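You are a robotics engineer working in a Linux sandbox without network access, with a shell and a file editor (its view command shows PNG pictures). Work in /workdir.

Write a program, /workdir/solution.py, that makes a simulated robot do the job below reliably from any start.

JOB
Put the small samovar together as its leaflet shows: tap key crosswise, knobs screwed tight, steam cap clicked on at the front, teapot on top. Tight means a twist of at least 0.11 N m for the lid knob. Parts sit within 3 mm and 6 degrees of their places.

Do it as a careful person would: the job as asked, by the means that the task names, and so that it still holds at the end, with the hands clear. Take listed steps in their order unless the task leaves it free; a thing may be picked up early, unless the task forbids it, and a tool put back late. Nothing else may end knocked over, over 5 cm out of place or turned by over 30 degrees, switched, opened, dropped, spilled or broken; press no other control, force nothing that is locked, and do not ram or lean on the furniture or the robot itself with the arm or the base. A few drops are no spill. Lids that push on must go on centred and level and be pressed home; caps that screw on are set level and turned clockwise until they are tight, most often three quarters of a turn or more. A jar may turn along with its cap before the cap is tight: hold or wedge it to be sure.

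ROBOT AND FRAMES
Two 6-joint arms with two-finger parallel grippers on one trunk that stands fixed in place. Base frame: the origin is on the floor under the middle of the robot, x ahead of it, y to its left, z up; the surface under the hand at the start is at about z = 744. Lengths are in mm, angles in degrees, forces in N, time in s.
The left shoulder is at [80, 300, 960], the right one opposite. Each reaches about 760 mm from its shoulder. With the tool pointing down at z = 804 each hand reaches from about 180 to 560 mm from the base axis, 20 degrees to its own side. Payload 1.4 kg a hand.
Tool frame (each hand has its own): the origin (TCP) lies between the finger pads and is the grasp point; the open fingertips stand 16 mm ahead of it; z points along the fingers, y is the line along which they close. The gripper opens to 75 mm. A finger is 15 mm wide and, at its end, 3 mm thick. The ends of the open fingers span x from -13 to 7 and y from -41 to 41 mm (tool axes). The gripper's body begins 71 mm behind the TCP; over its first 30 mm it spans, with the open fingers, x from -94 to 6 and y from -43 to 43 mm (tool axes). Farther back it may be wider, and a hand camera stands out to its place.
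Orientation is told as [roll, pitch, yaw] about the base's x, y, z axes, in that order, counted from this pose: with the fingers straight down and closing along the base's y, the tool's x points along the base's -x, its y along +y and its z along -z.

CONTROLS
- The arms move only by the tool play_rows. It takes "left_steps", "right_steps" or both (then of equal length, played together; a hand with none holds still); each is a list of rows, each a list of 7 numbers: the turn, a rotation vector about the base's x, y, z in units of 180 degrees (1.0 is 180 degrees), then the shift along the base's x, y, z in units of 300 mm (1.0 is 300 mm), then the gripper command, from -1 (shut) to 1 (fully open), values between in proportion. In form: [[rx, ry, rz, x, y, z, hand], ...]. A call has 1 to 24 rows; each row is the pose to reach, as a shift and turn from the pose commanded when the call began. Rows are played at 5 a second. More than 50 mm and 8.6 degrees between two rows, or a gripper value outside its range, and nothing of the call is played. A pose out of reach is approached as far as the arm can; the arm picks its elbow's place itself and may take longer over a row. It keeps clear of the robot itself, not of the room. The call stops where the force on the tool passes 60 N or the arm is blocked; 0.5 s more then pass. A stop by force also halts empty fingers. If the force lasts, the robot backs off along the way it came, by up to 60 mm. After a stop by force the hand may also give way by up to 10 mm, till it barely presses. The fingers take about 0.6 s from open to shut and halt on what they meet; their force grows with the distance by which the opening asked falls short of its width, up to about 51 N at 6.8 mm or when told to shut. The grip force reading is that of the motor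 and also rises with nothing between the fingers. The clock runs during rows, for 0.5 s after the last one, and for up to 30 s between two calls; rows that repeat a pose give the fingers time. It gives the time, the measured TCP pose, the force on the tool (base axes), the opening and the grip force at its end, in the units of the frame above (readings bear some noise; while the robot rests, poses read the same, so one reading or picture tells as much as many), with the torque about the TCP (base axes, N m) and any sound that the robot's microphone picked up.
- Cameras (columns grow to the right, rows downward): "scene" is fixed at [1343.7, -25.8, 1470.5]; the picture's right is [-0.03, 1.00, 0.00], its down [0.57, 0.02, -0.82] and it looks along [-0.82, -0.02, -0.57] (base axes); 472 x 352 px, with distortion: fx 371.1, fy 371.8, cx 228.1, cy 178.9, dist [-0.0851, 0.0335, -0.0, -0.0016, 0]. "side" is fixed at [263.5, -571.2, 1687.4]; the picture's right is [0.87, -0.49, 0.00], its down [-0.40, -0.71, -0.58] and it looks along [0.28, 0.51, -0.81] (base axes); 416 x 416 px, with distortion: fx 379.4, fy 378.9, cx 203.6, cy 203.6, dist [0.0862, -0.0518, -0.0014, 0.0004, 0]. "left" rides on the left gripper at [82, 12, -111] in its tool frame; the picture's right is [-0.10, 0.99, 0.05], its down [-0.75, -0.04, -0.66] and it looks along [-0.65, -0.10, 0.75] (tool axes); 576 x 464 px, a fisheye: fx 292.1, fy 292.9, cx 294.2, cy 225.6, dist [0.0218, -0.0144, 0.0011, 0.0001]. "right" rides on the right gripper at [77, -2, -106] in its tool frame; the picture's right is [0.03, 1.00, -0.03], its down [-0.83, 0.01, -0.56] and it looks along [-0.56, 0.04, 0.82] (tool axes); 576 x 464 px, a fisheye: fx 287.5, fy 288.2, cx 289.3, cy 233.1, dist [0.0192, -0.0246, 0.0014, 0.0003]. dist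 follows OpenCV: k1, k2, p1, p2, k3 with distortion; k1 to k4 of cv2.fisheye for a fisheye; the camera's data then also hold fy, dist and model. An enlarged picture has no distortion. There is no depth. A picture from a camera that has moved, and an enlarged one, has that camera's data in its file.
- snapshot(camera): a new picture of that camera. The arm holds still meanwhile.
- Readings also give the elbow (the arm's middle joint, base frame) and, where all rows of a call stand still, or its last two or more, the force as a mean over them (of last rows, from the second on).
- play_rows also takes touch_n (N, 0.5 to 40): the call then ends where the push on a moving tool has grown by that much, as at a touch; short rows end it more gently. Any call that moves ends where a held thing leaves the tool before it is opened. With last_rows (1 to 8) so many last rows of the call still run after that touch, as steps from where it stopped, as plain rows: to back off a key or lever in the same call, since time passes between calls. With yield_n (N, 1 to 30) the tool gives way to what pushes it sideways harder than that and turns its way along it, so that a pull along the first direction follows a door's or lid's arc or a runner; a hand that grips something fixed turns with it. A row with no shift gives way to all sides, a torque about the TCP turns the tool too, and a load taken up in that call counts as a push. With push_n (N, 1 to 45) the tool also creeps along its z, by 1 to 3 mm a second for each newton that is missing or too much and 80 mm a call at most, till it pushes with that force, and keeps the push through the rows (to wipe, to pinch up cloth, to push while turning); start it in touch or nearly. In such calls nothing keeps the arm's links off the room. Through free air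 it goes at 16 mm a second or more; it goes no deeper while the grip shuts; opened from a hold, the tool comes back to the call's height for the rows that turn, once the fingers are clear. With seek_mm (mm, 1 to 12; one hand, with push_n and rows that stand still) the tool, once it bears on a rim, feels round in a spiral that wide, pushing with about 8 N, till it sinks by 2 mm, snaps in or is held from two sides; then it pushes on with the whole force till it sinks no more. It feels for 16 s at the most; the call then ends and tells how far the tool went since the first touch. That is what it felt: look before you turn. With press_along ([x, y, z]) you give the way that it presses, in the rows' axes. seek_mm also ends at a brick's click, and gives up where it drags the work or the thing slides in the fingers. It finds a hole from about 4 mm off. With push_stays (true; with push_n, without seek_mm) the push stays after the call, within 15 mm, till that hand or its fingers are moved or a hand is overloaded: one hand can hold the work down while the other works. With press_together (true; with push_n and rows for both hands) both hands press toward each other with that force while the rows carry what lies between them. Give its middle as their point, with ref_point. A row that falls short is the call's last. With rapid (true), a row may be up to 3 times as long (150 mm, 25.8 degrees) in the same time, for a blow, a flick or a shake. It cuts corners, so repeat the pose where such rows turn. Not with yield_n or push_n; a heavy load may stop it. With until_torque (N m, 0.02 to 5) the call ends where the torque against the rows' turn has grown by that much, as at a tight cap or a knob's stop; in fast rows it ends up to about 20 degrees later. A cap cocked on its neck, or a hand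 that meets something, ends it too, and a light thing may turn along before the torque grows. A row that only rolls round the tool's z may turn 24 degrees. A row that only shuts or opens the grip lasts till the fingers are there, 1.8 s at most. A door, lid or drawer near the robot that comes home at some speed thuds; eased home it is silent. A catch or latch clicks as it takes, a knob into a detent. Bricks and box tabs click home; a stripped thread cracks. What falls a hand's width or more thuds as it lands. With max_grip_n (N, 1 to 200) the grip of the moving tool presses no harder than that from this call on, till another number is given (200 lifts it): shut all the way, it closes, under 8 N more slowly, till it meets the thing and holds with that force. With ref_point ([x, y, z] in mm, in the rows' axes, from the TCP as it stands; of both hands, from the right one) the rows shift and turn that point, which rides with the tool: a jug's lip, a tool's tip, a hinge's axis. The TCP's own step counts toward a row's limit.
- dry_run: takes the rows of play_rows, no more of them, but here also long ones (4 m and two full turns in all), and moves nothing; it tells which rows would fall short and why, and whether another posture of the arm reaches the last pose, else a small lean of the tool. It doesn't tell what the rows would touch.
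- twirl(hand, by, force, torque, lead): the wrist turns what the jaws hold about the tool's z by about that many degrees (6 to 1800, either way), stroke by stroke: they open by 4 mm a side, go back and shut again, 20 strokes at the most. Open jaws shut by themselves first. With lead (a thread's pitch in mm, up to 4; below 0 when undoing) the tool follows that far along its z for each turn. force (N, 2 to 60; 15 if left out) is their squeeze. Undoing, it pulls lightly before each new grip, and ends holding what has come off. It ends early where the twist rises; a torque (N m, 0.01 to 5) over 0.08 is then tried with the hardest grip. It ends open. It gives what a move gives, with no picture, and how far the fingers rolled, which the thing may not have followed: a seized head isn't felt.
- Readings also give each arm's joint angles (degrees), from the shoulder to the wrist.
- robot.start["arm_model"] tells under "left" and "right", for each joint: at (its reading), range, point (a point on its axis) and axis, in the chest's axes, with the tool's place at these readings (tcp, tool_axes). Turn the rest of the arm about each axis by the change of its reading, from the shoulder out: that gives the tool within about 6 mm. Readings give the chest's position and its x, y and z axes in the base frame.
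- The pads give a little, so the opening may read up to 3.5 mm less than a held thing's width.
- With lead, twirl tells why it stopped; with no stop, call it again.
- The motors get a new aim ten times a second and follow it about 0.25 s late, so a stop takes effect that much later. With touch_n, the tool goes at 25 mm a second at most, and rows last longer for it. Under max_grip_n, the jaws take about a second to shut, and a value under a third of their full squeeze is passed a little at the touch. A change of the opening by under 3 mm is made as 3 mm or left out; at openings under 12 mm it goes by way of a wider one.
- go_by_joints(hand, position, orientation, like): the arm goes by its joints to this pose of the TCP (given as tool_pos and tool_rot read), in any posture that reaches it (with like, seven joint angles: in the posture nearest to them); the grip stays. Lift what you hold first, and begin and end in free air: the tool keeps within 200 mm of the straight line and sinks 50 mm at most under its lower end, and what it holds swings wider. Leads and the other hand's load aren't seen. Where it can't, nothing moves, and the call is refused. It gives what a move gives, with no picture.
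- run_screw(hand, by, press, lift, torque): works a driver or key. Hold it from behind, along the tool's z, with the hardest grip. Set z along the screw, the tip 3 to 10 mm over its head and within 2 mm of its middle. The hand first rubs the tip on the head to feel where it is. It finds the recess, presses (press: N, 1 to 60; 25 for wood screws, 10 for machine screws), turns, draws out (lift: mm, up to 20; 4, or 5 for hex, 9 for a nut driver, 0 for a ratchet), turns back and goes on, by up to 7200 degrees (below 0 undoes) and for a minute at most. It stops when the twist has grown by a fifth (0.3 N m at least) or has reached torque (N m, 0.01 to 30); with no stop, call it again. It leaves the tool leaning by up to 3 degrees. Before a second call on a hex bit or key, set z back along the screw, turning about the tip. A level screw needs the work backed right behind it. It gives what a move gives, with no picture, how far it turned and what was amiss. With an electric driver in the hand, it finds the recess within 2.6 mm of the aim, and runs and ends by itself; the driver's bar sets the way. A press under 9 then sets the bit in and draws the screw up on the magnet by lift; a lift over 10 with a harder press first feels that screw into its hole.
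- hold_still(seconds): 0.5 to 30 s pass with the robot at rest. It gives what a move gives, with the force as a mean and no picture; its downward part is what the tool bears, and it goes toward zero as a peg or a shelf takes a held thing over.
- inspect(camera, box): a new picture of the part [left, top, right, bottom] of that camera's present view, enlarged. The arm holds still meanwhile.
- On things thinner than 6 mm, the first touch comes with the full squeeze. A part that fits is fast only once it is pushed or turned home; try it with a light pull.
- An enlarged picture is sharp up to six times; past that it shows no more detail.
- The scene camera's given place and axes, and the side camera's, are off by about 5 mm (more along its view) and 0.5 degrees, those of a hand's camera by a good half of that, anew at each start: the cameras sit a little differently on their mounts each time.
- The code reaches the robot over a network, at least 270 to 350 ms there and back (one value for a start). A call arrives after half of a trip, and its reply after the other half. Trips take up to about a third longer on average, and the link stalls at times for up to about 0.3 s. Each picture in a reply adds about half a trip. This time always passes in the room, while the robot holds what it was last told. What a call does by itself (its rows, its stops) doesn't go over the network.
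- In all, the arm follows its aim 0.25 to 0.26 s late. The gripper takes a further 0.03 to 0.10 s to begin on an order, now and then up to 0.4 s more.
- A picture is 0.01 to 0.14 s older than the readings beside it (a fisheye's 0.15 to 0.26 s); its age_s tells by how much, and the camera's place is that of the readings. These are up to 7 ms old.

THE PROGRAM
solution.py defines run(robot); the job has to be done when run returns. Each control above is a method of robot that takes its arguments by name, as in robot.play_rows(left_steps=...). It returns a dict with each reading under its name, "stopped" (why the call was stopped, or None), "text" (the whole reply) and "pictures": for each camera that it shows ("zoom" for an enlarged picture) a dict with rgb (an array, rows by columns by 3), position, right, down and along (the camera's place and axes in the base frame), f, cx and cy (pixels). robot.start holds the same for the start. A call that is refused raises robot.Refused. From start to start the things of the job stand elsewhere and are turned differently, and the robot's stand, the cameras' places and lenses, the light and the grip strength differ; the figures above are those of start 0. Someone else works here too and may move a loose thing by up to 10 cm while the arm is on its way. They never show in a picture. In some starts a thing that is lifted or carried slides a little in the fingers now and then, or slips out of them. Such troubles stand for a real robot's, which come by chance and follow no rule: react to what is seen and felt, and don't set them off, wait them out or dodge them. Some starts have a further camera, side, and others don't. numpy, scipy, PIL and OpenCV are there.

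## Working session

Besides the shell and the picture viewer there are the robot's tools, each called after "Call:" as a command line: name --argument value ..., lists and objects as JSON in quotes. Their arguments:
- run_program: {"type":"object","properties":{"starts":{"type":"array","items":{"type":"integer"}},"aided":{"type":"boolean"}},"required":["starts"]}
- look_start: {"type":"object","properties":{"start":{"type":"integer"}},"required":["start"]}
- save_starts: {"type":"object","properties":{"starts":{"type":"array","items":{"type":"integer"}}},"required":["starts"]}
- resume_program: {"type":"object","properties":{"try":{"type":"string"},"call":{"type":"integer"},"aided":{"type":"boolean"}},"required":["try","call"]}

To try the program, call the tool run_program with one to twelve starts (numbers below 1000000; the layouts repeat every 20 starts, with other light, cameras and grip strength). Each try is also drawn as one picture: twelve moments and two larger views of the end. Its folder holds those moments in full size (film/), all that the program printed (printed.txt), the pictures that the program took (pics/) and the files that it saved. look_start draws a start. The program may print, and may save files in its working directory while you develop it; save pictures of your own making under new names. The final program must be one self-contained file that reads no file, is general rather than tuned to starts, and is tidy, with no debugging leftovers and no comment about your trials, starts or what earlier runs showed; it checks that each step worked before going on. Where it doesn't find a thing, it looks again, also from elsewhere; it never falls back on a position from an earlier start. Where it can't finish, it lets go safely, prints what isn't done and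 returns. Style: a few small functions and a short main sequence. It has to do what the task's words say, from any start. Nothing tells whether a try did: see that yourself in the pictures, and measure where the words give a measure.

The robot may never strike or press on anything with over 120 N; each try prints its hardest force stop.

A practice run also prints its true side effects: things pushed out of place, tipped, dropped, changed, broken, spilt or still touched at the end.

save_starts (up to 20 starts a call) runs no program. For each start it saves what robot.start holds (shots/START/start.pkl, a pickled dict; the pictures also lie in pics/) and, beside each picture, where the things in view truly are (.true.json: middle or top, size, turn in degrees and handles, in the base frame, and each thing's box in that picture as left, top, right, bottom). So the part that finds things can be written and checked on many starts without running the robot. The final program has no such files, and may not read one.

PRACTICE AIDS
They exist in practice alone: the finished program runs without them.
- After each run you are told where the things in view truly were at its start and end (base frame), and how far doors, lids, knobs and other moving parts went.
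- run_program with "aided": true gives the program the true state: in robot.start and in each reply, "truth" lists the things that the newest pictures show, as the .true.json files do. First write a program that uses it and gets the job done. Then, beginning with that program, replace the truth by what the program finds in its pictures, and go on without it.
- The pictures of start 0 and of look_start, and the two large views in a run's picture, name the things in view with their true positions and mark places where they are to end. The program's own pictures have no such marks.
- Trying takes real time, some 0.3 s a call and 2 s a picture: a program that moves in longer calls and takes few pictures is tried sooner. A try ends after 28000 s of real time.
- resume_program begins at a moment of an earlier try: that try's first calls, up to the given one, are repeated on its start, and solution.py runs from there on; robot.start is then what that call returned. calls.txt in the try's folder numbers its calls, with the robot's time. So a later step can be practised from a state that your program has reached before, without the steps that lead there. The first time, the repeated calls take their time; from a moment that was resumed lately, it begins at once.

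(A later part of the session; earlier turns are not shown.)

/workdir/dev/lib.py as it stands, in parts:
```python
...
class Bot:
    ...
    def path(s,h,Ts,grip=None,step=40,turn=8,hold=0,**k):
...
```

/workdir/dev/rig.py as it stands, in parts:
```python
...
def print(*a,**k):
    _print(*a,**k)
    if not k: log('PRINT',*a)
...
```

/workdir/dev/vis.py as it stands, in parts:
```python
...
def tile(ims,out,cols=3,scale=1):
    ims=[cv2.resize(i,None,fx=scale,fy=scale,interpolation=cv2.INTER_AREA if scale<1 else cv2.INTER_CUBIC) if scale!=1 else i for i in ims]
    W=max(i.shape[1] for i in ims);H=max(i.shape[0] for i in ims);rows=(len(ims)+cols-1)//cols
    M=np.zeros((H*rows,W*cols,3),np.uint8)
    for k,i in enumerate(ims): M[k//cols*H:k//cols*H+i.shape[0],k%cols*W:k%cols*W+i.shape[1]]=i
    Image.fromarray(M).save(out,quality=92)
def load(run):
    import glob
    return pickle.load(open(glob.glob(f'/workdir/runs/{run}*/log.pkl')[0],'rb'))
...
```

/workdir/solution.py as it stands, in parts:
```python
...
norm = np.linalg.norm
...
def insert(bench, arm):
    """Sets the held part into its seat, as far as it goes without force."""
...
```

```bash
cd /workdir; python - <<'E'
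import numpy as np
# samovar, key, lid, crown, pot, pot lid, knob, knob, cap : x y z yaw
D={188:"459 -143 830 -79;391 -156 825 -79;490 -137 891 -78;490 -138 926 0;490 -137 968 -78;489 -136 1006 0;501 -189 907 0;479 -86 907 0;443 -147 899 0",
189:"389 -83 830 91;459 -82 825 90;356 -83 891 91;356 -82 926 0;356 -81 968 90;354 -82 1006 0;355 -30 907 0;356 -136 907 0;404 -82 899 0",
190:"415 7 837 -109;349 29 833 72;446 -4 899 -109;446 -3 934 0;446 -4 976 -108;446 -3 1014 0;429 -54 915 0;464 46 915 0;401 12 907 0",
191:"500 -144 843 -104;433 -127 838 76;531 -151 904 -103;530 -151 939 0;532 -150 981 -103;532 -149 1019 0;519 -203 920 0;543 -100 920 0;484 -140 912 0",
192:"432 -206 839 -92;362 -204 835 88;465 -206 901 -92;464 -206 936 0;464 -205 978 -91;465 -205 1016 0;466 -153 917 0;463 -259 917 0;417 -205 909 0",
195:"435 31 848 -86;366 26 843 -85;468 35 909 -85;467 35 944 0;467 34 986 -85;466 34 1024 0;463 88 925 0;472 -18 925 0;420 31 917 0",
196:"432 -52 847 -128;377 -9 842 -129;456 -71 908 -130;456 -72 943 0;456 -71 985 -130;456 -70 1023 0;422 -112 924 0;490 -30 924 0;419 -40 916 0",
197:"419 -40 846 -60;359 -75 841 120;448 -25 907 -61;448 -24 942 0;448 -25 984 -61;447 -25 1022 0;474 -71 923 0;422 21 923 0;406 -49 915 0",
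198:"394 -68 846 -113;330 -40 841 -113;423 -82 907 -114;423 -81 942 0;424 -81 984 -113;423 -81 1022 0;402 -130 923 0;445 -33 923 0;380 -62 915 0",
199:"533 -154 844 -75;466 -172 839 105;564 -145 905 -75;563 -145 940 0;563 -144 982 -75;562 -144 1020 0;550 -93 921 0;577 -196 921 0;517 -157 913 0",
202:"537 -186 837 -94;468 -181 832 86;568 -188 899 -93;568 -188 934 0;568 -187 975 -93;569 -187 1013 0;571 -135 914 0;565 -241 914 0;520 -185 906 0"}
w=lambda a,p:(a+p/2)%p-p/2
print('start  off mm: key lid crown pot potlid knob knob cap | turn: key lid pot')
for s,t in D.items():
    P=np.array([r.split() for r in t.split(';')],float); a=np.radians(P[0,3]); R=np.array([[np.cos(a),-np.sin(a),0],[np.sin(a),np.cos(a),0],[0,0,1]])
    L=(P[1:,:3]-P[0,:3])@R-[0,32.3,0]
    G=np.array([[0,-102.1,-4.8],[0,0,61.3],[0,0,96.3],[0,0,138.2],[0,0,176.2],[52.6*np.sign(L[5,0]),0,77.2],[52.6*np.sign(L[6,0]),0,77.2],[0,-48,69.2]])
    print(s,np.round(np.linalg.norm(L-G,axis=1),1),w(P[1,3]-P[0,3],180),w(P[2,3]-P[0,3],360),w(P[4,3]-P[0,3],360),'potlid on pot %.1f'%np.linalg.norm(P[5,:2]-P[4,:2]))
E
md5sum solution.py runs/071_start202/solution.py
python - <<'E'
import sys,glob,cv2,json; sys.path.insert(0,'/workdir/dev')
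from vis import tile
ims=[]
for d in sorted(glob.glob('/workdir/runs/071_start*')):
    p=sorted(glob.glob(d+'/pics/*_zoom.png'))[-2]; im=cv2.resize(cv2.imread(p)[...,::-1],(300,300),interpolation=cv2.INTER_AREA)
    if json.load(open(p[:-3]+'json'))['down'][2]>0: im=im[::-1,::-1]
    im=im.copy(); cv2.putText(im,d[-3:],(4,16),0,.55,(255,255,0),2); ims.append(im)
tile(ims,'/tmp/o.jpg',4,1)
E
```

```text
start  off mm: key lid crown pot potlid knob knob cap | turn: key lid pot
188 [0.6 0.8 1.4 0.8 1.9 0.6 1.9 1.2] 0.0 1.0 1.0 potlid on pot 1.4
189 [0.4 1.  1.7 2.7 3.1 1.3 1.6 1. ] -1.0 0.0 -1.0 potlid on pot 2.2
190 [1.1 1.  1.  1.  1.1 1.2 1.6 1.2] 1.0 0.0 1.0 potlid on pot 1.0
191 [0.8 0.9 1.6 1.9 2.9 0.5 1.3 0.8] 0.0 1.0 1.0 potlid on pot 1.0
192 [0.9 1.5 1.4 2.3 2.4 1.8 1.2 1.1] 0.0 0.0 1.0 potlid on pot 1.0
195 [0.7 1.9 1.8 0.8 1.4 2.3 1.7 1.3] 1.0 1.0 1.0 potlid on pot 1.0
196 [0.2 1.7 1.5 1.7 2.4 3.4 0.5 2.4] -1.0 -2.0 -2.0 potlid on pot 1.0
197 [0.5 1.6 1.1 1.6 1.2 1.8 1.5 1.3] 0.0 -1.0 -1.0 potlid on pot 1.0
198 [0.8 1.6 0.9 0.5 0.8 1.5 1.1 0.5] 0.0 -1.0 0.0 potlid on pot 1.0
199 [0.5 0.7 1.4 2.  2.8 1.9 0.9 1.4] 0.0 0.0 0.0 potlid on pot 1.0
202 [0.7 1.4 1.4 1.8 1.3 2.1 0.6 1.4] 0.0 1.0 1.0 potlid on pot 1.0
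3deaf25af1aa3c6dd27d2743b3b17846  solution.py
3deaf25af1aa3c6dd27d2743b3b17846  runs/071_start202/solution.py
```

View /tmp/o.jpg

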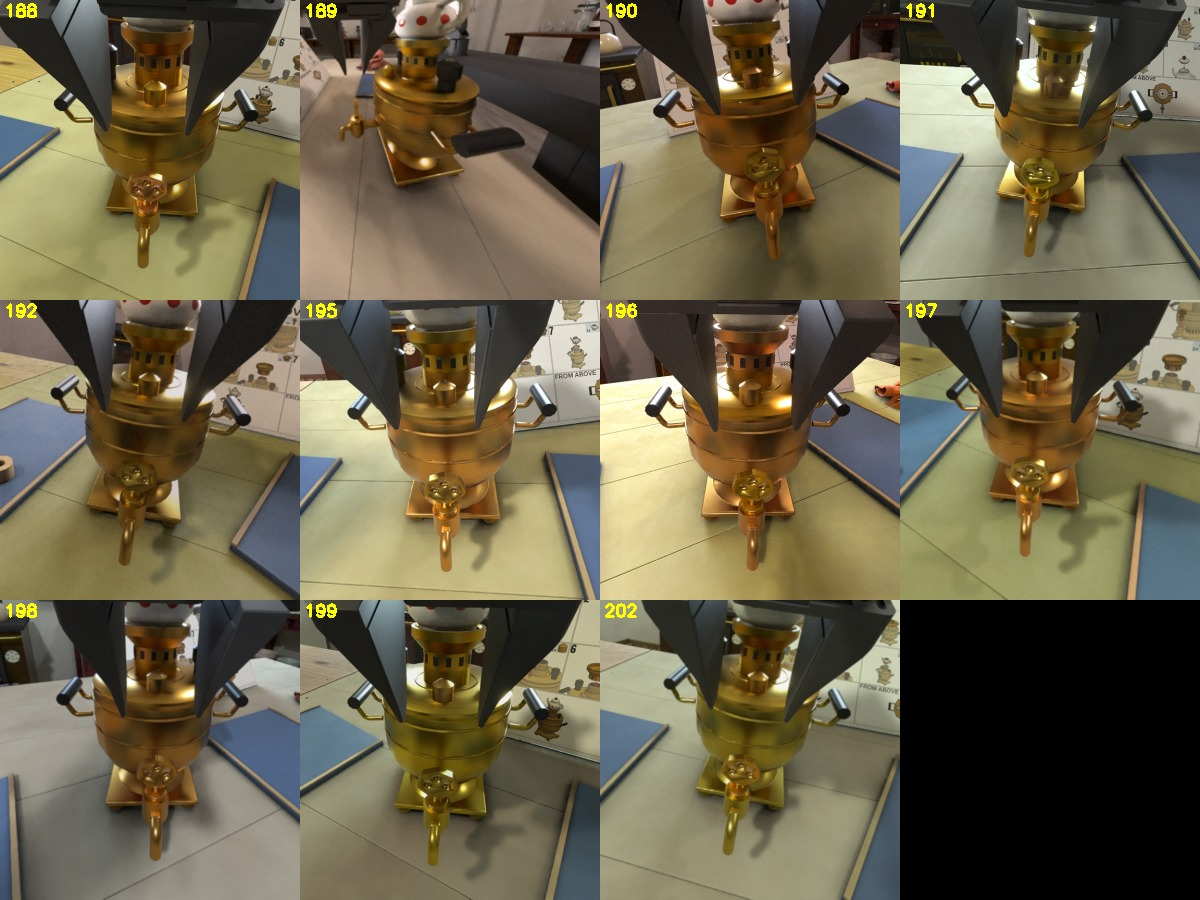

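View /workdir/runs/071_start190/film.png

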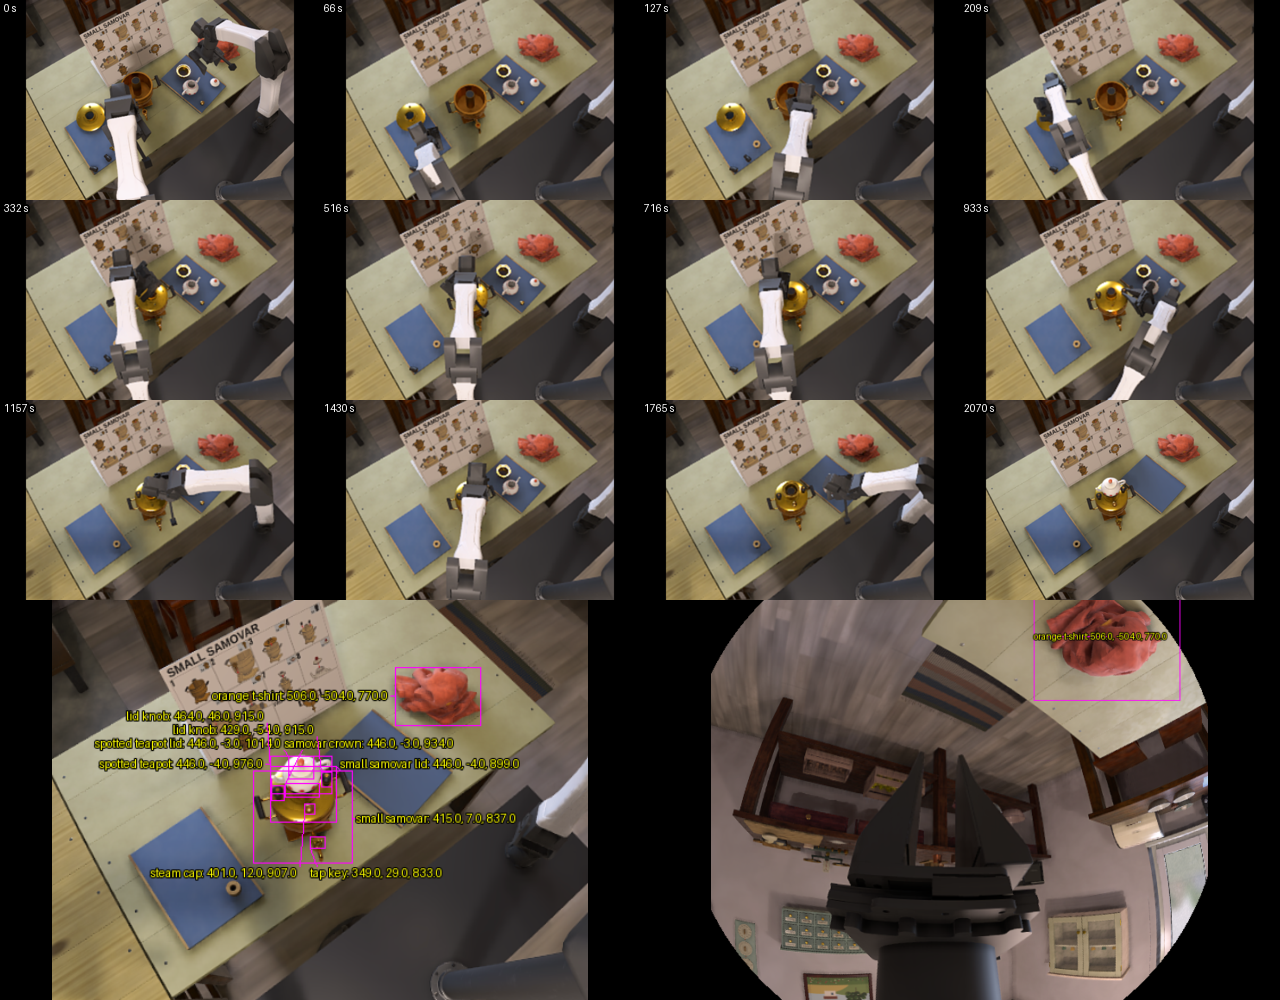

